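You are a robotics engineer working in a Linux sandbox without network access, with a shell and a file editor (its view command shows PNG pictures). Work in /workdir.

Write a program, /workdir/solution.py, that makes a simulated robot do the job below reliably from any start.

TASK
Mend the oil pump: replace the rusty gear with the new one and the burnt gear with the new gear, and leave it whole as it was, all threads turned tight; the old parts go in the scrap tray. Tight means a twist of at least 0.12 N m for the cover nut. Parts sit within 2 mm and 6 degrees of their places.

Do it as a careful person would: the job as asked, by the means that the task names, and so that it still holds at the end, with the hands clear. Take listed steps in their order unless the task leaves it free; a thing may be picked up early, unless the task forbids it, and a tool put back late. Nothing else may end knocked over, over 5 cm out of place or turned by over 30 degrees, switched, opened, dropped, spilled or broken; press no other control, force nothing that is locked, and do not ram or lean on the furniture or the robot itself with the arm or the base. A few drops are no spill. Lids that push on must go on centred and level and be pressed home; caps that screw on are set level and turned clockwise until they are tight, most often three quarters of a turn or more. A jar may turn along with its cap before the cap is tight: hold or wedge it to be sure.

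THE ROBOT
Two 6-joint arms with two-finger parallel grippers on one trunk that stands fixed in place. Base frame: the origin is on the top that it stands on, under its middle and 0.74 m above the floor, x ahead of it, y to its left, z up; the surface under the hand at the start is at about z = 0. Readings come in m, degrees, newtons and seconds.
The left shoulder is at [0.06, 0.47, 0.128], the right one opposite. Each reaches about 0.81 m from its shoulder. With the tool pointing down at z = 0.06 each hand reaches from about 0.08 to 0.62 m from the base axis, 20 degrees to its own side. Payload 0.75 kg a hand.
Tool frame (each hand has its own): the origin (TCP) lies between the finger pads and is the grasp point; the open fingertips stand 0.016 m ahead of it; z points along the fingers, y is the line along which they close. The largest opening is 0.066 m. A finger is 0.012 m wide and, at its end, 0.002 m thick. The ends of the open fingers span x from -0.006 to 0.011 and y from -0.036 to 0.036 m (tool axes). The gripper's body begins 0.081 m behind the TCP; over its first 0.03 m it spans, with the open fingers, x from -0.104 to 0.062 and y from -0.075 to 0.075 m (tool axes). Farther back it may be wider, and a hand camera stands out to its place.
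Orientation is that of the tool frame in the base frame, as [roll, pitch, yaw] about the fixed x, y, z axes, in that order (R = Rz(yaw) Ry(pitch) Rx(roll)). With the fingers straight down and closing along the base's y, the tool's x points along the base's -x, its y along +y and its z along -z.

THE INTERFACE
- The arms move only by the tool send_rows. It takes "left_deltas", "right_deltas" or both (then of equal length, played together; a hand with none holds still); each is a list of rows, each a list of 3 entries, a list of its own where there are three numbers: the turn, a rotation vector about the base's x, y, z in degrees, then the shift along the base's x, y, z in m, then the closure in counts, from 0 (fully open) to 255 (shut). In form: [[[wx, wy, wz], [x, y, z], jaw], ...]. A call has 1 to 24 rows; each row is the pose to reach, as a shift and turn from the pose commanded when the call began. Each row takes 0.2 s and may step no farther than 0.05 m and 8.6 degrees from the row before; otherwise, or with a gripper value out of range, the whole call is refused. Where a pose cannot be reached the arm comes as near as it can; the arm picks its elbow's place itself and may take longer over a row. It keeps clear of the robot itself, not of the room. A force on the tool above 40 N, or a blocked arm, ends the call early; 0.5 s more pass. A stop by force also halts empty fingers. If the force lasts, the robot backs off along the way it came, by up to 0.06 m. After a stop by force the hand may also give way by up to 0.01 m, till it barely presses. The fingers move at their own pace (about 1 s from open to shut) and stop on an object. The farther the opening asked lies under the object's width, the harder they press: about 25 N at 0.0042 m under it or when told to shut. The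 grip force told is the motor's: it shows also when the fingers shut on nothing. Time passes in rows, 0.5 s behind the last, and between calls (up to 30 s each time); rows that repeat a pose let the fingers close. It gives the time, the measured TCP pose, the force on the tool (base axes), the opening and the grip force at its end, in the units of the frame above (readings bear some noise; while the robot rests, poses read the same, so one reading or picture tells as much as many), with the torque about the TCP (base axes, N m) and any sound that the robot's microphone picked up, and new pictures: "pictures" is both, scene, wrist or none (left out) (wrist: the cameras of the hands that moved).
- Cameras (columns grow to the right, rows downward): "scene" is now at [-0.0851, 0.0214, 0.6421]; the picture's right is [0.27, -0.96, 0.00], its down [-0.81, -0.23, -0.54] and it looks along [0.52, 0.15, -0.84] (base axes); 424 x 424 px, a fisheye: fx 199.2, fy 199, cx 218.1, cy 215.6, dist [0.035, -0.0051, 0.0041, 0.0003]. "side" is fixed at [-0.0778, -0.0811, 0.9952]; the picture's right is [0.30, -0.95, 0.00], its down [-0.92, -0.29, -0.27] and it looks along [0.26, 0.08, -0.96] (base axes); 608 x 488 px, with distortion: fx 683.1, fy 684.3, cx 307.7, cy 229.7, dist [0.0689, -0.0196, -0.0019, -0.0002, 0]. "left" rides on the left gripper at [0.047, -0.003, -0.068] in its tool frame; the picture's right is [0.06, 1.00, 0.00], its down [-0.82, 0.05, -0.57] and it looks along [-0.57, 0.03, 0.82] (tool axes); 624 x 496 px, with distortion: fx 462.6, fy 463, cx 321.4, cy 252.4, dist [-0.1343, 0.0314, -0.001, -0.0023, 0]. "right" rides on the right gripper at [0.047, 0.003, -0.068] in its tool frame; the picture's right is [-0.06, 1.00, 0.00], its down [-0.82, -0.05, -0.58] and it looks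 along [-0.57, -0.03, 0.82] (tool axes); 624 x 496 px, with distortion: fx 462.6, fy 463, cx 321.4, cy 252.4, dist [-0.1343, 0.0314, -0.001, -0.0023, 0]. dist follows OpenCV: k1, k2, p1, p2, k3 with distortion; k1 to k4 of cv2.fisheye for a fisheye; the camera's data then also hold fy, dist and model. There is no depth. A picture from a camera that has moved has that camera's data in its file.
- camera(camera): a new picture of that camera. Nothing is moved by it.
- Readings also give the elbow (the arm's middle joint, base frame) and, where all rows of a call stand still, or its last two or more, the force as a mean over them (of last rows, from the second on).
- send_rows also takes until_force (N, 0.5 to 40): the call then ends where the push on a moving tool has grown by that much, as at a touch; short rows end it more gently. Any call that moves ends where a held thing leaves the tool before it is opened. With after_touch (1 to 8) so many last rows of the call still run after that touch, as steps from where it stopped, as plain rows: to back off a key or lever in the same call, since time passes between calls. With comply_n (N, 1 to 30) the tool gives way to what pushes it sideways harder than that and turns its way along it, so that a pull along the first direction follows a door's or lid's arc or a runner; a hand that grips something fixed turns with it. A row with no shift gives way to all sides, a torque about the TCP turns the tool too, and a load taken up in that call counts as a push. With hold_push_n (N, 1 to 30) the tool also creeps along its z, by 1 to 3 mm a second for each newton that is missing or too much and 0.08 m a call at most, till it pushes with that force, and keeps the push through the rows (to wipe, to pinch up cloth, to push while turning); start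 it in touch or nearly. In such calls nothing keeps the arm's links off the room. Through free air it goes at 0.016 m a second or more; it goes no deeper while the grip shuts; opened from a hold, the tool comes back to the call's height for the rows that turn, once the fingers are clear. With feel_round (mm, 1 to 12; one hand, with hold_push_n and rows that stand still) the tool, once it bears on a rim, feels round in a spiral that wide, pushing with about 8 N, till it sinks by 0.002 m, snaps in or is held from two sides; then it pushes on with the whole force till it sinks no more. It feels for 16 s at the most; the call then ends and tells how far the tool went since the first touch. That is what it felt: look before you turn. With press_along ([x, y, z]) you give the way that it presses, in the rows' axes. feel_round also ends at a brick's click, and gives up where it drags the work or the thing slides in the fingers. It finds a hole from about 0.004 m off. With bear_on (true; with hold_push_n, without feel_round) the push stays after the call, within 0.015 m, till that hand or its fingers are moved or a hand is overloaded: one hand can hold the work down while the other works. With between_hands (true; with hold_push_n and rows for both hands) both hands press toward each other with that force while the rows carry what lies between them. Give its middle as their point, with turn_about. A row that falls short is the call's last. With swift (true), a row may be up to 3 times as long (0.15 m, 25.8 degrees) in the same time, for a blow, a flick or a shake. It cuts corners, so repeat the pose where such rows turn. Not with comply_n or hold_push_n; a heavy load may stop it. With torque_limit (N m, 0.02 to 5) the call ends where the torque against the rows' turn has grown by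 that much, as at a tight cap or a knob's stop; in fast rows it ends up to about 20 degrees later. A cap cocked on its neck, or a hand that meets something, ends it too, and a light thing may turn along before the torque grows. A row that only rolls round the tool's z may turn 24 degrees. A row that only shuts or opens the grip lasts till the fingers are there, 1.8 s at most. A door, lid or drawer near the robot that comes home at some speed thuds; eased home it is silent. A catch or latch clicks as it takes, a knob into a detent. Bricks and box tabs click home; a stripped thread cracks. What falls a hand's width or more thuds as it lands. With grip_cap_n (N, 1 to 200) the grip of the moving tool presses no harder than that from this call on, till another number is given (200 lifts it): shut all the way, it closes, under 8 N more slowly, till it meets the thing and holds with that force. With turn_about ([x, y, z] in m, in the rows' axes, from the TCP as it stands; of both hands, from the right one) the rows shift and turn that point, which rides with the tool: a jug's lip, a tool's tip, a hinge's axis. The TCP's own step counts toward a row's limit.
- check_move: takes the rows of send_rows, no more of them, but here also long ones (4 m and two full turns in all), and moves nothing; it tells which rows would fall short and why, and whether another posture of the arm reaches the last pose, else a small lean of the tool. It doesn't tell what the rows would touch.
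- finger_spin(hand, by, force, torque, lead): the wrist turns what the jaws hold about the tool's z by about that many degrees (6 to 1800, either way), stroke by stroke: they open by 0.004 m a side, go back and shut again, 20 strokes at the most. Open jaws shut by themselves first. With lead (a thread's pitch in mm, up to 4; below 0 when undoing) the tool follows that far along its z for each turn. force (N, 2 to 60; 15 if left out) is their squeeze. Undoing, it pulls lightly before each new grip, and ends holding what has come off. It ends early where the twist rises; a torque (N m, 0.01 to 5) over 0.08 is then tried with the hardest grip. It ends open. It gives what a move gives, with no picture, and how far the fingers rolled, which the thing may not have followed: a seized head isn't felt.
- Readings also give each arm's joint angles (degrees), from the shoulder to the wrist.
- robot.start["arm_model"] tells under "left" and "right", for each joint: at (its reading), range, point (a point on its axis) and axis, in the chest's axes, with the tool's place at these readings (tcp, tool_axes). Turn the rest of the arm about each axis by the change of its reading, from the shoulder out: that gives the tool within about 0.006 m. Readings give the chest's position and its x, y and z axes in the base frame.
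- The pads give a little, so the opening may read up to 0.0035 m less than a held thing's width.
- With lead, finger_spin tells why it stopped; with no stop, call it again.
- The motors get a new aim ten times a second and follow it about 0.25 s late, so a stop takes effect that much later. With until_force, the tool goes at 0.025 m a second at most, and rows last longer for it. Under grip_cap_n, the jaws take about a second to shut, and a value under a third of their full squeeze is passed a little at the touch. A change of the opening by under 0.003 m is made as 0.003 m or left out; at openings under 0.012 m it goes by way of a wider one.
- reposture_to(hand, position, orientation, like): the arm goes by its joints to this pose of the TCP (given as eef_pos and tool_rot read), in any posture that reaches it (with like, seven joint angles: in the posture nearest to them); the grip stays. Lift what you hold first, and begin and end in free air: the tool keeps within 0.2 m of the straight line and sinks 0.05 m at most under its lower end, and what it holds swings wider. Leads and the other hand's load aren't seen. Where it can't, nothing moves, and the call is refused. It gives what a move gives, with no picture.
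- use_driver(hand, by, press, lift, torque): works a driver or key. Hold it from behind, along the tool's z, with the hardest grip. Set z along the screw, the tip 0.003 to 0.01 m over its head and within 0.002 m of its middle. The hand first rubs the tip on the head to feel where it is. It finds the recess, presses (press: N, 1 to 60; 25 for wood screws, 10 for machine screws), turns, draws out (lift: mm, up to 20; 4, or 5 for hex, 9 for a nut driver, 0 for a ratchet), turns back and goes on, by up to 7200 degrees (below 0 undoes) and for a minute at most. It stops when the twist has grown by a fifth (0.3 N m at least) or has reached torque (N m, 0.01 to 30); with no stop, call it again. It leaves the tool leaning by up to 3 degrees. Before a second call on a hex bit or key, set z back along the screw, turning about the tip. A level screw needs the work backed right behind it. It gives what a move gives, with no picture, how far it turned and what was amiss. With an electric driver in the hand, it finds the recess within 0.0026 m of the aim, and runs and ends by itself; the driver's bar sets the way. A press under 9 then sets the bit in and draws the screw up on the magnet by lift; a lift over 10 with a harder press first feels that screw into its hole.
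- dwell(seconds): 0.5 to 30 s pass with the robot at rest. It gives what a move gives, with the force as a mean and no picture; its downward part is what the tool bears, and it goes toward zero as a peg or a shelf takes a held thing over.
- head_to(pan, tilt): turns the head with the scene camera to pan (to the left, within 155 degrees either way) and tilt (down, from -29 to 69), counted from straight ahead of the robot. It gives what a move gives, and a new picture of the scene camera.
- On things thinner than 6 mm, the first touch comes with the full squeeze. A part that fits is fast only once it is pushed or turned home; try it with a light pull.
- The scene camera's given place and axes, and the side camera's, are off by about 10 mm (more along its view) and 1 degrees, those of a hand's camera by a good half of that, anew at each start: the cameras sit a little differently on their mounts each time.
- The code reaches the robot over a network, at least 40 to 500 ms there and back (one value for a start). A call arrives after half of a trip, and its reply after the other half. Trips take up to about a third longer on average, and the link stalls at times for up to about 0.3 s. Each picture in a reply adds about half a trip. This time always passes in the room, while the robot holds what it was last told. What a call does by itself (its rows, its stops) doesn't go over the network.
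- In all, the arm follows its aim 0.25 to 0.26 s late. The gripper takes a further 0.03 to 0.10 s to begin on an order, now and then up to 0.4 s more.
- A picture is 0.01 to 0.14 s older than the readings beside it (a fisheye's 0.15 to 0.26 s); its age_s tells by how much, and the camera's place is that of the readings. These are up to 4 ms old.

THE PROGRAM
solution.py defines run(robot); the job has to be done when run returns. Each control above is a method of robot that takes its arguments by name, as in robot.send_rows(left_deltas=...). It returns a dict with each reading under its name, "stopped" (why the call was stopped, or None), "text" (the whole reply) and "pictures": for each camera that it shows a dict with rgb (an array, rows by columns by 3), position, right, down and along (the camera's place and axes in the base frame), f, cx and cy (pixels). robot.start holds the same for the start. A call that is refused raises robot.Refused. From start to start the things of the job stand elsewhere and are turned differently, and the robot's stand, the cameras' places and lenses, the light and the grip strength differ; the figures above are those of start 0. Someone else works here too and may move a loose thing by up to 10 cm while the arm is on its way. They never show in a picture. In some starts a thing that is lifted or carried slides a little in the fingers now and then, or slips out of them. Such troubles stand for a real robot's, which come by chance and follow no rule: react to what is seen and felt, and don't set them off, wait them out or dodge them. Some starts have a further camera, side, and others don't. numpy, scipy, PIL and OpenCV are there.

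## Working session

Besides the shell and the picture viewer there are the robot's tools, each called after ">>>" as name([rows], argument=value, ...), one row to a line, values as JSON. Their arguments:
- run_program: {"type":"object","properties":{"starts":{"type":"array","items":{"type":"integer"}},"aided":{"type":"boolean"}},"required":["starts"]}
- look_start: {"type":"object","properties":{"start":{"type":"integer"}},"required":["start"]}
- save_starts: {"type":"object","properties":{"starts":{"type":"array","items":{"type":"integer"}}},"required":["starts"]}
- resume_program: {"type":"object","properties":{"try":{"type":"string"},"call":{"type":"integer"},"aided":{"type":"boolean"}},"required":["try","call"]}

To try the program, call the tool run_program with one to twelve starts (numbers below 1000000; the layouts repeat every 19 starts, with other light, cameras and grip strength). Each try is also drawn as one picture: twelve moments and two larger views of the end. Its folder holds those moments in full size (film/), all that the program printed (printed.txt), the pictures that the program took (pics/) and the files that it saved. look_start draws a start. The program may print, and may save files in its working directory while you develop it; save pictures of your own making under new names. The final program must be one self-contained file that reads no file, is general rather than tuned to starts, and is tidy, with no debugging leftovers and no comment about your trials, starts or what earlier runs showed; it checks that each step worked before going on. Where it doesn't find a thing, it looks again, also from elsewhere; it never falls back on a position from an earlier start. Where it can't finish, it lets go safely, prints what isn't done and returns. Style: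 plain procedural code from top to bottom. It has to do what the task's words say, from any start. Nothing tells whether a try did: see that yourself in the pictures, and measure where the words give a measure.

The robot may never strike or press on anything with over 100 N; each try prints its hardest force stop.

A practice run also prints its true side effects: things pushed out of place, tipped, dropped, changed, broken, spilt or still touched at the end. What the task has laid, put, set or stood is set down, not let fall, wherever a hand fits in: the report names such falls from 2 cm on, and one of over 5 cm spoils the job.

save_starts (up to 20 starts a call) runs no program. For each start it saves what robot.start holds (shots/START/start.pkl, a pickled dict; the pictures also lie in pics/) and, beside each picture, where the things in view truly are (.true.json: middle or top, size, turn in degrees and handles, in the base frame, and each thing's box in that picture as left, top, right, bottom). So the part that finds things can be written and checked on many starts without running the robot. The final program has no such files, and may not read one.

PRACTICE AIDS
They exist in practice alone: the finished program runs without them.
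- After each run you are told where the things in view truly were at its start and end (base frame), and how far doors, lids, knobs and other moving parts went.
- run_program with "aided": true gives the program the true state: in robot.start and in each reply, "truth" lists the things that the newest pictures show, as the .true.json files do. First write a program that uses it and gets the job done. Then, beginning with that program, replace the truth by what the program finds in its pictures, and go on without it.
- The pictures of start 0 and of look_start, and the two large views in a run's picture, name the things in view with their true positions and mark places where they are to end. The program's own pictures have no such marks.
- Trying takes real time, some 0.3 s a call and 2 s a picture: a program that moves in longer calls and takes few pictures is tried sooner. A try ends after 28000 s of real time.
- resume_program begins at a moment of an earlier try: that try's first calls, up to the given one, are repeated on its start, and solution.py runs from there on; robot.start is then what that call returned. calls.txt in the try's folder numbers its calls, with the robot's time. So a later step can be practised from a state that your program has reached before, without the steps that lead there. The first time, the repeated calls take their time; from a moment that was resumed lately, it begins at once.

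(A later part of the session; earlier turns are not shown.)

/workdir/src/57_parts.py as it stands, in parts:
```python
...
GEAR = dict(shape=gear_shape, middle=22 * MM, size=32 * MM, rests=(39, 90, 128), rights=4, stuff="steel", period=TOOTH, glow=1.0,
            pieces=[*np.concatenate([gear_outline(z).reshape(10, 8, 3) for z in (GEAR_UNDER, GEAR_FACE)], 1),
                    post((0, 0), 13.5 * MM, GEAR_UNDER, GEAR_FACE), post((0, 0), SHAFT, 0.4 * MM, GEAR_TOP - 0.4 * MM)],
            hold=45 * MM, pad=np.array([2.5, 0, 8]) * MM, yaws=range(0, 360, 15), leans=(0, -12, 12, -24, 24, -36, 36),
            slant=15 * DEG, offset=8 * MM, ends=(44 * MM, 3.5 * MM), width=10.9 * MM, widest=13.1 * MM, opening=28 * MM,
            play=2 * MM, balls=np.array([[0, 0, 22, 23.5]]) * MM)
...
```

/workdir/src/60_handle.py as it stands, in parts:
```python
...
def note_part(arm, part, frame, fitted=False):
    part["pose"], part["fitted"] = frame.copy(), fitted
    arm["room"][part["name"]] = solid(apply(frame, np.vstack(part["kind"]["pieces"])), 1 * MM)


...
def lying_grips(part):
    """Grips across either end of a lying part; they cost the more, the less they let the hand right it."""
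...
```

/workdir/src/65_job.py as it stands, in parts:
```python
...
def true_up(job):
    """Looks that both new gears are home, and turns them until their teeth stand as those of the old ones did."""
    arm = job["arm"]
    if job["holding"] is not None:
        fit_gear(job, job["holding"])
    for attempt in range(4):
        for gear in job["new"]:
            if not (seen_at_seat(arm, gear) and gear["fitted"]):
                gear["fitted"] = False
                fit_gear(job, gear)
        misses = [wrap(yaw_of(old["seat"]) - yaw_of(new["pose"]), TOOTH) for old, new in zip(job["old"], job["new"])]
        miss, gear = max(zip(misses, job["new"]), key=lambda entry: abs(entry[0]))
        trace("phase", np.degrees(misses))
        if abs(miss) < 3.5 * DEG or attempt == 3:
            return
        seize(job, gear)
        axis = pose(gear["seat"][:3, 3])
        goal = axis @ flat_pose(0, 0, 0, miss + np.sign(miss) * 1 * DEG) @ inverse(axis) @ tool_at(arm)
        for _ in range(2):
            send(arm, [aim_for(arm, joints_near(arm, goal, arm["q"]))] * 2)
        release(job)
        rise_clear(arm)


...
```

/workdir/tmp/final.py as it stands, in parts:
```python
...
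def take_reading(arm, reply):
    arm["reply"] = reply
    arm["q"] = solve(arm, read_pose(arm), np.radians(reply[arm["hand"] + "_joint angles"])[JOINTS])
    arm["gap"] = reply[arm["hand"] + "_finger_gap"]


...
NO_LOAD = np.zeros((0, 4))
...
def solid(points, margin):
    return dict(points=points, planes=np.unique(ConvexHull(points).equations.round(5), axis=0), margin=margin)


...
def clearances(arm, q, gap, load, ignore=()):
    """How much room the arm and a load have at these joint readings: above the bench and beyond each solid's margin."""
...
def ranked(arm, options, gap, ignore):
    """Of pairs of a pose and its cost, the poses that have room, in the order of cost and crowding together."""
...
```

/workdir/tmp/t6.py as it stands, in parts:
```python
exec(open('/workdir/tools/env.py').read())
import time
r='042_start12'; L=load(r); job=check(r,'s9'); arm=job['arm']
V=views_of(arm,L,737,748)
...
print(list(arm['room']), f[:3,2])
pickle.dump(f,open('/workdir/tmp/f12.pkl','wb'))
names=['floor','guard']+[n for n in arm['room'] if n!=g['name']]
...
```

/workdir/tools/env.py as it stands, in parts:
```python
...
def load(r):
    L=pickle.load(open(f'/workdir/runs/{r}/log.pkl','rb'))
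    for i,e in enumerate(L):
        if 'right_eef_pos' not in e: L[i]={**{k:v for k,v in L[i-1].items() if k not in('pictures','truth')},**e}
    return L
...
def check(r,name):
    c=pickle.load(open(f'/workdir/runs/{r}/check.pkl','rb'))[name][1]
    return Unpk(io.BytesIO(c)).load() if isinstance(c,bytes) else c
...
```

```bash
cd /workdir && cat > tmp/t7.py <<'EOF'
exec(open('/workdir/tools/env.py').read())
r='042_start12'; L=load(r); job=check(r,'s9'); arm=job['arm']
g=job['new'][1]; note_part(arm,g,pickle.load(open('/workdir/tmp/f12.pkl','rb')))
print('lumps',job['lumps'])
print('grips with the stale lump:',len(list(ranked(arm,lying_grips(g),GEAR['opening'],[g['name']]))),' without:',len(list(ranked(arm,lying_grips(g),GEAR['opening'],[g['name'],*job['lumps']]))))
seen=[i for i in range(440) if L[i]['pictures'] and any(t['name']=='new gear' and t['centre'][1]>-.1 for t in L[i].get('truth') or [])]
print('shown at',seen[-6:])
arm['room']={'g':solid(np.vstack(GEAR['pieces'])+[.1047,-.0358,0],0)}
out=[]
for i in range(seen[seen.index(430)-1],431):
    take_reading(arm,L[i]); out.append((i,round(clearances(arm,arm['q'],arm['gap'],NO_LOAD)[2]*1e3),L[i].get('sound') ))
print([(a,b) for a,b,c in out]); print([ (i,[l for l in L[i]['text'].split('\n') if 'sound' in l or 'heard' in l]) for i in range(seen[seen.index(430)-1],431) if 'thud' in L[i]['text'] or 'sound' in L[i]['text']])
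EOF
python tmp/t7.py
```

```text
lumps {'lump 1': array([ 0.1 , -0.03,  0.  ]), 'lump 2': array([ 0.53, -0.45,  0.  ])}
grips with the stale lump: 0  without: 10
shown at [69, 154, 260, 370, 430, 433]
[(370, 66), (371, 65), (372, 62), (373, 60), (374, 58), (375, 56), (376, 56), (377, 55), (378, 53), (379, 51), (380, 51), (381, 51), (382, 49), (383, 49), (384, 49), (385, 47), (386, 45), (387, 43), (388, 44), (389, 43), (390, 43), (391, 43), (392, 43), (393, 44), (394, 58), (395, 60), (396, 60), (397, 74), (398, 104), (399, 95), (400, 90), (401, 90), (402, 91), (403, 91), (404, 92), (405, 82), (406, 81), (407, 80), (408, 80), (409, 82), (410, 82), (411, 82), (412, 90), (413, 90), (414, 90), (415, 94), (416, 99), (417, 99), (418, 103), (419, 105), (420, 109), (421, 111), (422, 115), (423, 147), (424, 152), (425, 148), (426, 148), (427, 143), (428, 137), (429, 141), (430, 141)]
[]
```

```bash
cd /workdir && wc -l src/* && cat src/60_handle.py
```

```text
    91 src/10_base.py
   300 src/20_arm.py
   220 src/30_vision.py
    89 src/40_shapes.py
   169 src/45_room.py
   111 src/50_calib.py
   135 src/52_map.py
   166 src/55_survey.py
   188 src/57_parts.py
   337 src/60_handle.py
   377 src/65_job.py
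    64 src/dev.py
  2247 total
# ---------------------------------------------------------------- finding, gripping and setting down parts

def make_part(name, kind):
    return dict(name=name, kind=kind, seat=None, pose=None, held=None, fitted=False)


def note_part(arm, part, frame, fitted=False):
    part["pose"], part["fitted"] = frame.copy(), fitted
    arm["room"][part["name"]] = solid(apply(frame, np.vstack(part["kind"]["pieces"])), 1 * MM)


def middle_of(part):
    return apply(part["pose"], part["kind"]["middle"] * Z)


def upright(part):
    return tilt_of(part["pose"]) < UPRIGHT


def raised(kind, place):
    """Whether a part with its middle at this place is up on the pump."""
    return place[2] > kind["middle"] + 13 * MM


def look_round(arm, place, size, yaws, count=2):
    """Close pictures of a thing, with the hand turned from the arm's bearing by the first of these yaws that it can take."""
    views, bearing = [], np.arctan2(*(place - SHOULDER)[1::-1])
    for height, yaw in itertools.product((0.055 + size, 0.1 + size), bearing + np.radians(yaws)):
        for lean in (0, -15 * DEG, 15 * DEG, -30 * DEG):
            goal = hand_pose(place + height * Z - (0.45 * size + height * np.tan(lean)) * heading(yaw), yaw, lean)
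            if len(views) < count and room_at(arm, goal) > 5 * MM and try_travel(arm, goal):
                open_wide(arm)
                views.append(look(arm))
                break
    return views


def inspect(arm, kind, place):
    """The pose of a part of this kind that stands or lies with its middle near a place; None if there is none."""
    told = place = np.r_[place[:2], kind["middle"]] if place[2] < kind["middle"] + 5 * MM else place
    for _ in range(2):
        views, aimed = look_round(arm, place, kind["size"], (0, -70, 70, -35, 35, 130, -130)), place
        if not (kind["stuff"] == "steel" and raised(kind, place)):
            place = centred(arm, views, kind, place)
        if place is None or not views:
            return None
        if np.linalg.norm(place - aimed) < 15 * MM:
            break
    guesses = (place, told) if 4 * MM < np.linalg.norm(place - told) < kind["size"] else (place,)
    for guess in guesses:
        frame = standing_pose(views, kind, guess)
        if frame is not None:
            return frame
    for guess in guesses:
        frame = lying_pose(arm, views, kind, guess)
        if frame is not None:
            across = np.degrees(np.arctan2(frame[1, 2], frame[0, 2]) - np.arctan2(*(guess - SHOULDER)[1::-1]))
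            views += look_round(arm, guess, kind["size"], [across + angle for angle in (90, -90, 55, -125, 125, -55)])
            return lying_pose(arm, views, kind, np.r_[apply(frame, kind["middle"] * Z)[:2], guess[2]])
    return None


def twins_of(job, part):
    return [other for other in (*job["nuts"], *job["new"]) if other is not part and other["kind"] is part["kind"]]


def twin_places(job, part):
    """Where the other parts of a part's kind are noted."""
    return [middle_of(other) for other in twins_of(job, part) if other["pose"] is not None]


def likely_places(job, part):
    """Where to look for a part: where it was last, and then wherever fresh pictures of the bench show its like."""
    arm, kind = job["arm"], part["kind"]
    last = tool_at(arm)[:3, 3] if part["pose"] is None else middle_of(part)
    yield from list(job["lumps"].values())[:1] if part["pose"] is None else [last]
    for height in (0.22, 0.18):
        views = survey(arm, height) + look_round(arm, job["pump"][:3, 3], 0.13, (0, -90, 90, -45, 45), 3)
        arm["room"].pop(part["name"], None)
        note_bench(job, views)
        if kind is NUT:
            places = brass_places(arm, views, twin_places(job, part))
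        else:
            places = lumps(arm, bench_map(arm, views, kind["middle"]), kind, job["lumps"])
        trace("search", part["name"], np.array(places) * 1e3)
        yield from sorted(places, key=lambda place: np.linalg.norm(place - last))


def look_at_seat(arm, kind, seat):
    return look_round(arm, apply(seat, kind["middle"] * Z), kind["size"], (-60, 60, 0, -30, 30, 120, -120))


def seen_at_seat(arm, part):
    """Whether pictures show a part in its seat or stuck above it; notes it there, and which of the two it is."""
    kind, seat = part["kind"], part["seat"]
    views = look_at_seat(arm, kind, seat)
    frame = seated_pose(views, kind, seat) if views else None
    if frame is not None:
        note_part(arm, part, frame, frame[2, 3] - seat[2, 3] < kind["play"])
    return frame is not None


def locate(job, part):
    """Finds a part that is not known to be fitted, and notes its pose."""
    arm, kind = job["arm"], part["kind"]
    if part["pose"] is not None and raised(kind, middle_of(part)) and seen_at_seat(arm, part):
        return
    for place in likely_places(job, part):
        frame = inspect(arm, kind, place)
        if frame is None or any(np.linalg.norm(apply(frame, kind["middle"] * Z) - twin) < kind["size"] for twin in twin_places(job, part)):
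            continue
        note_part(arm, part, frame)
        for name, lump in list(job["lumps"].items()):
            if np.hypot(*(lump - middle_of(part))[:2]) < kind["size"] + 10 * MM:
                del job["lumps"][name], arm["room"][name]
        audit(job, part, "located")
        return
    raise Stuck(f"the {part['name']} is not to be found")


def grip_pose(frame, height, pad, yaw, lean):
    """The tool's pose with a point of its pads on a part's axis at this height."""
    tool = hand_pose(apply(frame, height * Z), yaw, lean)
    return shifted(tool, -tool[:3, :3] @ pad)


def upright_grips(part):
    """Grips from above; as a last resort a nut is gripped off its flats, and turns into line."""
    kind, frame = part["kind"], part["pose"]
    return [(grip_pose(frame, kind["hold"], kind["pad"], yaw_of(frame) + yaw * DEG, lean * DEG),
             (lean / 14) ** 2 + 30 * (yaw not in kind["yaws"]))
            for yaw in (range(0, 360, 20) if kind is NUT else kind["yaws"]) for lean in kind["leans"]]


def slant_of(held):
    """By how much a held part's axis is turned from the hand's, about the line along which the fingers close."""
    return np.arctan2(-held[0, 2], -held[2, 2])


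def lying_grips(part):
    """Grips across either end of a lying part; they cost the more, the less they let the hand right it."""
    kind, frame, options = part["kind"], part["pose"], []
    finger = along(finger_corners(kind["width"], 1)[[3, 0, 1, 2]], 2 * MM, closed=False)[0]
    yaws = np.arctan2(frame[1, 2], frame[0, 2]) + np.radians(range(0, 360, 180 if tilt_of(frame) < 165 * DEG else 30))
    for height, yaw, lean in itertools.product(kind["ends"], yaws, np.arange(-50, 51, 10) * DEG):
        goal = grip_pose(frame, height, np.array([3.5, 0, 11]) * MM, yaw, lean)
        local = apply(inverse(frame) @ goal, finger)
        on_teeth = (np.abs(local[:, 2] - GEAR["middle"]) < 11.5 * MM) & (np.hypot(*local[:, :2].T) < GEAR_TIP + 1.5 * MM)
        least = abs(slant_of(inverse(goal) @ frame)) - MOST_LEAN
        if kind is NUT or not on_teeth.any():
            options.append((goal, 6 * sum(rest * DEG < least for rest in (kind["rights"], *kind["rests"])) + 3 * lean ** 2))
    return options


def gripping(arm, kind):
    return kind["width"] - 3 * MM < arm["gap"] < kind["widest"]


def note_held(job, part, frame):
    arm, balls = job["arm"], part["kind"]["balls"]
    part["held"], part["fitted"], job["holding"] = inverse(tool_at(arm)) @ frame, False, part
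    arm["load"] = np.c_[apply(part["held"], balls[:, :3]), balls[:, 3]]
    arm["room"].pop(part["name"], None)


def still_there(arm, part):
    """Whether a picture shows a loose part where it is noted; an upright one is measured anew."""
    kind, view = part["kind"], look(arm)
    if upright(part):
        start = shifted(part["pose"], slide(view, kind["shape"], part["pose"], 16))
        found = fit([view], kind["shape"], part["pose"], [0.003, 0.003, 0.001, 0.002, 0.002, 0.1], start=start, glow=kind["glow"])
        trace("hover", part["name"], found["share"], found["count"], difference(found["pose"], part["pose"]) * S6)
        if found["share"] > 0.6:
            note_part(arm, part, found["pose"])
            return True
    trace("hover outline", part["name"], np.divide(*match([evidence(arm, view, kind, middle_of(part))], kind, part["pose"])))
    return match([evidence(arm, view, kind, middle_of(part))], kind, part["pose"])[0] >= 0


def trade(job, part):
    """Lets a part that the fingers cannot get at change roles with a loose one of its kind, if there is one."""
    for other in twins_of(job, part):
        if not other["fitted"] and not raised(part["kind"], middle_of(part)):
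            locate(job, other)
            hemmed_in = part["pose"]
            note_part(job["arm"], part, other["pose"])
            return note_part(job["arm"], other, hemmed_in)


def seize(job, part):
    """Grips a part where it is noted."""
    arm, kind = job["arm"], part["kind"]
    around_it = [name for name, thing in arm["room"].items() if not part["fitted"] and outside(thing, middle_of(part)) < 3 * MM]
    set_gap(arm, kind["opening"])
    goal = approach(arm, upright_grips(part) if upright(part) else lying_grips(part), kind["opening"], HOVER, [part["name"], *around_it])
    if goal is None:
        trade(job, part)
        raise Stuck(f"there is no room to grip the {part['name']}")
    grip = inverse(part["pose"]) @ goal
    if not raised(kind, middle_of(part)) and not still_there(arm, part):
        raise Stuck(f"the {part['name']} has moved")
    goal = part["pose"] @ grip
    go(arm, shifted(goal, 18 * MM * Z), 1 * MM)
    go(arm, goal, 0.8 * MM)
    set_gap(arm, 0)
    state(arm, "gripped " + part["name"])
    if not gripping(arm, kind):
        part["fitted"] = False
        raise Stuck(f"the fingers shut to {arm['gap'] / MM:.1f} mm instead of on the {part['name']}")
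    off_centre = apply(inverse(tool_at(arm)), apply(part["pose"], kind["hold" if upright(part) else "middle"] * Z))[1]
    note_held(job, part, shifted(part["pose"], -off_centre * tool_at(arm)[:3, 1]))


def take(job, part):
    """Grips a part and lifts it, out of its seat if it is on the pump."""
    guided = 44 * MM * raised(part["kind"], middle_of(part))
    seize(job, part)
    lift(job["arm"], guided, guided + 30 * MM)
    check_hold(job)


def slipped_out(job):
    return job["arm"]["gap"] < job["holding"]["kind"]["width"] - 5 * MM


def check_hold(job):
    if slipped_out(job):
        raise Stuck(f"the {job['holding']['name']} slipped out of the fingers")


def measure_hold(job):
    """Measures how the held part sits in the fingers, also if it has slid; False if the picture does not show that."""
    arm, part = job["arm"], job["holding"]
    kind, view = part["kind"], look(arm)
    check_hold(job)
    noted = view["tool"] @ part["held"]
    near = [noted, shifted(noted, slide(view, kind["shape"], noted, 20))]
    far = [shifted(noted, view["tool"][:3, :3] @ [x, 0, z] * MM) for x in (-8, -4, 0, 4, 8) for z in (-4, 0, 4, 8)]
    for guesses, rise, tilt in ((near, 1 * MM, 0.04), (far, 3 * MM, 0.15)):
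        found = max((fit([view], kind["shape"], guess, [2 * MM, 2 * MM, rise, tilt, tilt, 0.1], (10, 6, 4, 3, 3), glow=kind["glow"])
                     for guess in guesses), key=lambda entry: entry["count"])
        trace("hold", part["name"], found["share"], found["count"], difference(inverse(view["tool"]) @ found["pose"], part["held"]) * S6, arm["gap"] * 1e3)
        if found["share"] > 0.6 and found["count"] > 25:
            note_held(job, part, found["pose"])
            audit(job, part, "held")
            return True
    return False


def held_well(job):
    """Whether a picture shows the held part straight and centred enough in the fingers to be fitted."""
    part, kind = job["holding"], job["holding"]["kind"]
    if not measure_hold(job):
        return False
    off = apply(part["held"], kind["hold"] * Z) - kind["pad"]
    trace("held well?", off * 1e3, 180 - tilt_of(part["held"]) / DEG)
    return np.pi - tilt_of(part["held"]) < kind["slant"] and np.linalg.norm(off * [1, 1, 0.5]) < kind["offset"]


def release(job):
    arm, part = job["arm"], job["holding"]
    job["holding"], arm["load"] = None, NO_LOAD
    note_part(arm, part, tool_at(arm) @ part["held"])
    set_gap(arm, part["kind"]["opening"])


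def rise_clear(arm):
    glide(arm, shifted(tool_at(arm), HOVER * Z))


def resting_tool(part, spot, yaw, lean):
    """The tool's pose at which the held part touches down with its middle over a spot."""
    tool = hand_pose(np.zeros(3), yaw, lean)
    frame = tool @ part["held"]
    lowest = apply(frame, np.vstack(part["kind"]["pieces"]))[:, 2].min()
    return shifted(tool, spot - np.r_[apply(frame, part["kind"]["middle"] * Z)[:2], lowest])


def free_spots(job, radius):
    """Places on the mat with this much room round them, the handiest first."""
    free, roomy = job["free"].copy(), np.ones_like(job["free"])
    for name, thing in job["arm"]["room"].items():
        free &= ~footprint(thing["points"])
        if name in TALL and name != "pump":
            roomy &= ~footprint(thing["points"])
    depth, reach = depth_in(free), np.linalg.norm(CELLS - SHOULDER, axis=-1)
    cost = np.linalg.norm(CELLS - job["pump"][:3, 3], axis=-1) - 5 * np.minimum(depth - radius, 25 * MM)
    cost += 3 * np.maximum(np.abs(reach - 0.34) - 0.1, 0) + 2 * np.maximum(0.11 - depth_in(roomy), 0)
    cost[(depth < radius) | (reach > 0.55) | (CELLS[..., 0] < -0.065)] = np.inf
    for _ in range(12):
        if np.isfinite(cost.min()):
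            spot = CELLS.reshape(-1, 3)[cost.argmin()]
            cost[np.linalg.norm(CELLS - spot, axis=-1) < 35 * MM] = np.inf
            yield spot


def set_down(job):
    """Sets the held part on a free place of the mat, as nearly upright as the hand can turn it."""
    arm, part = job["arm"], job["holding"]
    kind, slant = part["kind"], slant_of(part["held"])
    for tilt in np.radians((0, kind["rights"], *kind["rests"])):
        lean = slant - np.sign(slant) * tilt
        for spot in free_spots(job, kind["size"] + 4 * MM) if abs(lean) < MOST_LEAN + 8 * DEG else ():
            options = [(resting_tool(part, spot, yaw * DEG, lean), 0.1 * abs(wrap(yaw * DEG - hand_yaw(tool_at(arm)))))
                       for yaw in range(0, 360, 20)]
            goal = approach(arm, options, kind["opening"], OVERHEAD + 4 * MM)
            if goal is None:
                continue
            if abs(slant) < 40 * DEG and measure_hold(job):
                goal = resting_tool(part, spot, hand_yaw(goal), lean + np.clip(slant_of(part["held"]) - slant, -0.2, 0.2))
            check_hold(job)
            go(arm, shifted(goal, OVERHEAD * Z), 2.5 * MM)
            height = lower(arm, goal)
            trace("set down", part["name"], spot * 1e3, "tilt", tilt / DEG, "lean", lean / DEG, "height", height * 1e3)
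            check_hold(job)
            if height < 11 * MM:
                release(job)
                return rise_clear(arm)
            job["free"] &= np.linalg.norm(CELLS - spot, axis=-1) > 10 * MM
            rise_clear(arm)
    raise Stuck(f"there is no free place for the {part['name']}")


def pick_up(job, part):
    """Takes a part so that it can be fitted, unless it is; one that lies or is held askew is first stood on a free place."""
    for _ in range(7):
        if job["holding"] is part:
            set_down(job)
        locate(job, part)
        if part["fitted"]:
            return
        take(job, part)
        if upright(part) and held_well(job):
            return
    raise Stuck(f"the {part['name']} cannot be gripped straight")
```

```bash
cd /workdir && cat src/65_job.py
```

```text
# ---------------------------------------------------------------- the nuts

LEAD = 1.25 * MM / (360 * DEG)      # how far a nut rises as it turns
NUT_FREE = 63.5 * MM                # the height of a nut's foot where it leaves the thread
MOST_TURN = 10 * 360 * DEG          # far more than the thread is long
TIGHT = 0.2                         # the twist, beyond that of a running nut, at which tightening ends


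def nut_strokes(arm, nut, frame):
    """The grip on a nut on a stud at which its counter-clockwise strokes begin, and their angle."""
    for stroke in (120, 60):
        costs = {yaw: crowding(arm, grip_pose(frame, NUT["hold"], NUT["pad"], yaw_of(frame) + yaw * DEG, 0), NUT["opening"],
                               (nut["name"], "cover", "stud 1", "stud 2", "stud 3")) for yaw in range(0, 360, 15)}
        cost, first = min((max(costs[(yaw + step) % 360] for step in range(0, stroke + 1, 15)), yaw) for yaw in NUT["yaws"])
        if cost < np.inf:
            trace("strokes", nut["name"], first, stroke, cost)
            return grip_pose(frame, NUT["hold"], NUT["pad"], yaw_of(frame) + first * DEG, 0), stroke * DEG
    raise Stuck(f"there is no room to turn the {nut['name']}")


def comes_free(arm):
    """Whether a light pull lifts the gripped nut off its stud."""
    start = tool_at(arm)
    for aimed in np.arange(2, 19, 2.5) * MM:
        send(arm, [aim_for(arm, joints_near(arm, shifted(start, aimed * Z), arm["q"]))] * 2)
        trace("pull", (tool_at(arm)[2, 3] - start[2, 3]) * 1e3, arm["gap"] * 1e3, push(arm))
        if push(arm) < -9:
            break
        if tool_at(arm)[2, 3] - start[2, 3] > 6 * MM:
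            return True
    return False


def turn_nut(arm, nut, angle):
    """Shuts the fingers on a nut on its stud and turns it counter-clockwise by the angle."""
    if arm["asked"]:
        turned = send(arm, [idle(arm), idle(arm), rolled(idle(arm), angle)], [arm["asked"], 0, 0])
    else:
        turned = send(arm, [rolled(arm["aim"], angle)])
    if not (turned and gripping(arm, NUT)):
        nut["fitted"] = False
        raise Stuck(f"the fingers are not on the {nut['name']}")
    nut["pose"][2, 3] = np.clip(nut["pose"][2, 3] + LEAD * angle, COVER_TOP, NUT_FREE)


def reach_nut(arm, goal):
    """Brings the open fingers round a nut on its stud: from above, or by rolling back if they are there."""
    if np.linalg.norm(miss_at(arm, goal, TIP * Z)) > 8 * MM:
        set_gap(arm, NUT["opening"])
        travel(arm, shifted(goal, HOVER * Z))
        return dive(arm, goal, 12 * MM, TIP * Z)
    back = rolled(idle(arm), arm["q"][5] - joints_near(arm, goal, arm["q"])[5])
    send(arm, [idle(arm)] * 3 + [back], [arm["asked"]] * 2 + [NUT["opening"]] * 2)
    if np.linalg.norm(miss_at(arm, goal, TIP * Z)) > 1.8 * MM:
        trace("  resettle", miss_at(arm, goal, TIP * Z) * 1e3)
        settle(arm, goal, 1.2 * MM)


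def unscrew(job, nut):
    """Turns a nut off its stud and lifts it."""
    arm = job["arm"]
    begin, stroke = nut_strokes(arm, nut, nut["pose"])
    grip = inverse(nut["pose"]) @ begin
    for _ in range(round(MOST_TURN / stroke)):
        reach_nut(arm, nut["pose"] @ grip)
        turn_nut(arm, nut, stroke)
        if _ < 1 or abs(arm["gap"] - NUT["width"]) > 1 * MM: state(arm, "stroke")
        if nut["pose"][2, 3] > NUT_FREE - 0.5 * MM:
            held = inverse(tool_at(arm)) @ pose(nut["pose"][:3, 3], tool_at(arm)[:3, :3] @ grip[:3, :3].T)
            if comes_free(arm):
                trace("free after", _ + 1, held[:3, 3] * 1e3)
                note_held(job, nut, tool_at(arm) @ held)
                lift(arm, 0, 25 * MM)
                return check_hold(job)
    raise Stuck(f"the {nut['name']} does not come off")


def start_nut(job, nut):
    """Sets the held nut on its stud and turns it until the thread has caught."""
    arm = job["arm"]
    loose = shifted(nut["seat"], (NUT_FREE - COVER_TOP) * Z)
    begin, stroke = nut_strokes(arm, nut, loose)
    end = hand_pose(begin[:3, 3], hand_yaw(begin) + stroke)
    for _ in range(4):
        travel(arm, shifted(end, 25 * MM * Z))
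        if not held_well(job):
            raise Stuck(f"the {nut['name']} has slid in the fingers")
        dive(arm, shifted(end, loose[:3, 3] - apply(end, nut["held"][:3, 3])), 8 * MM, nut["held"][:3, 3])
        sink(arm, 4 * MM)
        if measure_hold(job) and np.hypot(*difference(tool_at(arm) @ nut["held"], loose)[:2]) < 2.2 * MM:
            trace("on stud", difference(tool_at(arm) @ nut["held"], loose)[:3] * 1e3)
            frame = flat_pose(*loose[:2, 3], NUT_FREE - LEAD * stroke, yaw_of(tool_at(arm) @ nut["held"]))
            send(arm, [rolled(arm["aim"], -stroke)])
            caught = not comes_free(arm)
            check_hold(job)
            if caught:
                release(job)
                return note_part(arm, nut, frame, True)
        lift(arm, 16 * MM, 20 * MM)
    raise Stuck(f"the {nut['name']} does not catch its thread")


def tighten(job, nut, doubt):
    """Runs a nut down in long strokes, and in short steps near its seat, until the twist rises or the flats slip.

    doubt: by how much the nut may be lower than noted."""
    arm = job["arm"]
    begin, stroke = nut_strokes(arm, nut, nut["pose"])
    grip, running = inverse(nut["pose"]) @ hand_pose(begin[:3, 3], hand_yaw(begin) + stroke), []
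    for _ in range(round(MOST_TURN / stroke)):
        reach_nut(arm, nut["pose"] @ grip)
        rest, narrowest = stroke, np.inf
        while rest > 1 * DEG:
            to_go = (nut["pose"][2, 3] - doubt - COVER_TOP) / LEAD
            step = np.clip(to_go - 30 * DEG, 5 * DEG, rest)
            turn_nut(arm, nut, -step)
            rest, narrowest = rest - step, min(narrowest, arm["gap"])
            rise = twist(arm) - np.median(running[:15] or [0.08])
            running.append(twist(arm))
            if rise > 0.06: trace("   twist", rise, arm["gap"] * 1e3)
            if rise > TIGHT or rise > TIGHT / 2 and arm["gap"] > narrowest + 0.6 * MM:
                trace("tight after", _, (stroke - rest) / DEG, "running", np.median(running[:15]))
                state(arm, "tight")
                if to_go - step > 360 * DEG:
                    unscrew(job, nut)
                    raise Stuck(f"the {nut['name']} binds above its seat")
                set_gap(arm, NUT["opening"])
                note_part(arm, nut, nut["pose"], True)
                return rise_clear(arm)
    nut["fitted"] = False
    raise Stuck(f"the {nut['name']} does not get tight")


# ---------------------------------------------------------------- the gears and the cover

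def tell_gears_apart(job):
    """Notes the seats of the old gears in the open pump: the rusty one is the redder."""
    arm, pump, found = job["arm"], job["pump"], []
    views = look_at_seat(arm, GEAR, pump @ flat_pose(0, 0, GEAR_FOOT))
    for side in (1, -1):
        seat = pump @ flat_pose(0, side * GEAR_APART / 2, GEAR_FOOT)
        frame = seated_pose(views, GEAR, seat) if views else None
        if frame is None:
            raise Stuck("the old gears are not to be seen in the pump")
        red, blue = np.median(sample(tints(views[0]), project(views[0], apply(seat, ring((0, 0), 11 * MM, GEAR_FACE)))[None])[0], 0)
        found.append((red - blue, flat_pose(*seat[:3, 3], yaw_of(frame))))
    for old, new, (_, seat) in zip(job["old"], job["new"], sorted(found, key=lambda entry: -entry[0])):
        old["seat"] = new["seat"] = seat
        note_part(arm, old, seat, True)


def mesh(job, gear):
    """Turns a gear's seat so that its teeth fall between those of the gear beside it."""
    pump, beside = job["pump"], next(other["seat"] for other in job["new"] if other is not gear)
    views = look_at_seat(job["arm"], GEAR, pump @ flat_pose(0, 0, GEAR_FOOT))
    frame = seated_pose(views, GEAR, beside) if views else None
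    if frame is not None:
        trace("mesh", wrap(TOOTH / 2 + 2 * yaw_of(pump) - yaw_of(frame) - yaw_of(gear["seat"]), TOOTH) / DEG)
        gear["seat"] = flat_pose(*gear["seat"][:3, 3], TOOTH / 2 + 2 * yaw_of(pump) - yaw_of(frame))


def insert(job):
    """Lowers the held gear or cover into its seat, lets it settle and looks that it is home."""
    arm, part, depth = job["arm"], job["holding"], 20 * MM
    seats = [part["seat"] @ flat_pose(0, 0, 0, spin) for spin in np.arange(0, 359 * DEG, part["kind"]["period"])]
    goal = approach(arm, [(seat @ inverse(part["held"]), 0.0) for seat in seats], part["kind"]["opening"], depth + 22 * MM)
    if goal is None:
        raise Stuck(f"there is no room to fit the {part['name']}")
    seat = goal @ part["held"]
    for _ in range(3):
        if not held_well(job):
            raise Stuck(f"the {part['name']} has slid in the fingers")
        goal = seat @ inverse(part["held"])
        dive(arm, shifted(goal, (depth - 4 * MM) * Z), 8 * MM, apply(part["held"], 10 * MM * Z))
        height = lower(arm, goal, 15)
        trace("inserted", part["name"], height * 1e3)
        check_hold(job)
        if height < 14 * MM:
            release(job)
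            rise_clear(arm)
            if seen_at_seat(arm, part) and part["fitted"]:
                return
            break
        lift(arm, 10 * MM, 22 * MM)
    raise Stuck(f"the {part['name']} does not go home")


def scrap(job, gear, end):
    """Takes an old gear to one end (1 or -1) of the scrap tray."""
    arm = job["arm"]
    if job["holding"] is not gear:
        if not gear["fitted"]:
            if in_tray(job, gear):
                return
            locate(job, gear)
        take(job, gear)
    options = []
    for along_tray, across, swivel, lean in itertools.product((36 * end, 20 * end, 0), (-12, 0, 12), (-20, 0, 20), (39, 48, 57)):
        spot = apply(job["tray"], [along_tray * MM, across * MM, TRAY_FLOOR])
        yaw = np.arctan2(*(spot - SHOULDER)[1::-1]) + swivel * DEG
        options.append((resting_tool(gear, spot, yaw, lean * DEG), (36 - abs(along_tray)) / 8 + abs(across) / 20 + (lean - 39) / 15))
    goal = approach(arm, options, GEAR["opening"], HOVER, ["tray"])
    if goal is None:
        raise Stuck("the scrap tray is out of reach")
    check_hold(job)
    if not tray_in_place(job):
        note_tray(job, [])
        raise Stuck("the scrap tray has moved")
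    go(arm, shifted(goal, 14 * MM * Z), 2.5 * MM)
    lower(arm, goal)
    trace("into tray", -miss_at(arm, goal, 0 * Z)[2] * 1e3, arm["q"][2] / DEG, (180 - tilt_of(goal) / DEG))
    release(job)
    rise_clear(arm)
    if not in_tray(job, gear):
        raise Stuck(f"the {gear['name']} is not to be seen in the tray")


def fit_gear(job, gear):
    if job["holding"] is None:
        mesh(job, gear)
    pick_up(job, gear)
    if not gear["fitted"]:
        insert(job)


def true_up(job):
    """Looks that both new gears are home, and turns them until their teeth stand as those of the old ones did."""
    arm = job["arm"]
    if job["holding"] is not None:
        fit_gear(job, job["holding"])
    for attempt in range(4):
        for gear in job["new"]:
            if not (seen_at_seat(arm, gear) and gear["fitted"]):
                gear["fitted"] = False
                fit_gear(job, gear)
        misses = [wrap(yaw_of(old["seat"]) - yaw_of(new["pose"]), TOOTH) for old, new in zip(job["old"], job["new"])]
        miss, gear = max(zip(misses, job["new"]), key=lambda entry: abs(entry[0]))
        trace("phase", np.degrees(misses))
        if abs(miss) < 3.5 * DEG or attempt == 3:
            return
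        seize(job, gear)
        axis = pose(gear["seat"][:3, 3])
        goal = axis @ flat_pose(0, 0, 0, miss + np.sign(miss) * 1 * DEG) @ inverse(axis) @ tool_at(arm)
        for _ in range(2):
            send(arm, [aim_for(arm, joints_near(arm, goal, arm["q"]))] * 2)
        release(job)
        rise_clear(arm)


def fit_cover(job, cover):
    pick_up(job, cover)
    if not cover["fitted"]:
        insert(job)


def fit_nut(job, nut):
    if not nut["fitted"]:
        pick_up(job, nut)
    if nut["fitted"]:
        return tighten(job, nut, 2 * MM)
    start_nut(job, nut)
    tighten(job, nut, 0)


def take_off(job, part):
    """Takes a nut or the cover off the pump and sets it on the mat."""
    if job["holding"] is not part:
        if not part["fitted"]:
            locate(job, part)
        if not raised(part["kind"], middle_of(part)):
            return
        if part["fitted"] and part["kind"] is NUT:
            unscrew(job, part)
        else:
            take(job, part)
    set_down(job)


# ---------------------------------------------------------------- the job

def clear_the_view(job):
    """Draws both hands back from over the bench."""
    right, left = job["arm"], make_arm(job["arm"]["robot"], "left")
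    take_reading(left, right["reply"])
    tuck(left)
    take_reading(right, left["reply"])
    tuck(right)


def look_over_bench(job):
    """Finds the things on the bench, and calibrates the arm against the pump."""
    arm = job["arm"]
    leaflet = find_leaflet(arm["robot"])
    if leaflet is not None:
        arm["room"]["leaflet"] = solid(apply(leaflet, LEAFLET), 25 * MM)
    pump, views = find_pump(arm)
    note_pump_bulk(arm, pump, BOSS_TOP)
    pump, closer = calibrate_at_pump(arm, pump)
    note_pump_bulk(arm, pump, BOSS_TOP)
    job["pump"], views = pump, [place_view(arm, view) for view in views + closer]
    if leaflet is not None:
        note_leaflet(arm, leaflet, views)
    note_tray(job, views)
    note_bench(job, views)
    note_pump_bulk(arm, pump, COVER_FOOT)
    for part, place in zip((job["cover"], *job["nuts"]), [(0, 0, COVER_FOOT), *np.c_[STUDS, np.full(3, COVER_TOP)]]):
        part["seat"] = pump @ flat_pose(*place)
        note_part(arm, part, part["seat"], True)


def recover(job):
    """After a mishap: notes where a lost part will have landed, and brings the hand up into free air."""
    arm, part = job["arm"], job["holding"]
    relax(arm)
    if part is not None and slipped_out(job):
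        x, y, z = apply(tool_at(arm) @ part["held"], part["kind"]["middle"] * Z)
        below = [thing for name, thing in arm["room"].items() if name in ("cover", "pump", "plate")]
        level = next((height for height in np.arange(z, 0, -MM) if any(outside(thing, [x, y, height]) < 0 for thing in below)), 0.0)
        job["holding"], arm["load"] = None, NO_LOAD
        note_part(arm, part, flat_pose(x, y, level))
    if job["holding"] is None and arm["asked"] < NUT["opening"]:
        set_gap(arm, max(arm["gap"] + 8 * MM, NUT["opening"]))
    if clearance(arm, arm["q"]) < ROOMY:
        lift(arm, 16 * MM, HOVER)


def persist(job, step, *details):
    """Does a step, and takes it up again after a mishap; False if it could not be done."""
    for attempt in range(8):
        try:
            if attempt:
                recover(job)
            step(job, *details)
            return True
        except (Stuck, ValueError, job["arm"]["robot"].Refused) as trouble:
            print(f"Trouble: {trouble}.")
            trace("TROUBLE", trouble, job["arm"]["reply"]["stopped"])
    return False


def let_go(job):
    """Sets down whatever the hand still holds."""
    recover(job)
    if job["holding"] is not None:
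        set_down(job)


def draw_back(job):
    travel(job["arm"], polar_pose(0, 0.2, 0.24))


def make_job(robot):
    return dict(arm=make_arm(robot, "right"), lumps={}, holding=None, cover=make_part("cover", COVER),
                nuts=[make_part(f"nut {number}", NUT) for number in (1, 2, 3)],
                old=[make_part("rusty gear", RUSTY_GEAR), make_part("burnt gear", BURNT_GEAR)],
                new=[make_part(f"new gear {number}", GEAR) for number in (1, 2)])


def steps_of(job):
    steps = [("draw the hands back", clear_the_view), ("find the things on the bench", look_over_bench)]
    steps += [(f"take off the {part['name']}", take_off, part) for part in (*job["nuts"], job["cover"])]
    steps += [("tell the old gears apart", tell_gears_apart)]
    for old, new, end in zip(job["old"], job["new"], (1, -1)):
        steps += [(f"put the {old['name']} in the scrap tray", scrap, old, end), (f"fit the {new['name']}", fit_gear, new)]
    steps += [("true up the new gears", true_up), ("fit the cover", fit_cover, job["cover"])]
    return steps + [(f"fit and tighten the {nut['name']}", fit_nut, nut) for nut in job["nuts"]]


def run(robot):
    job, undone, blocked = make_job(robot), [], False
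    for label, step, *details in steps_of(job):
        if blocked or not persist(job, step, *details):
            undone.append(label)
            blocked = blocked or step is not scrap or details[0]["fitted"]
            persist(job, let_go)
    persist(job, draw_back)
    print("Not done: " + "; ".join(undone) + "." if undone else "The pump is mended.")
```

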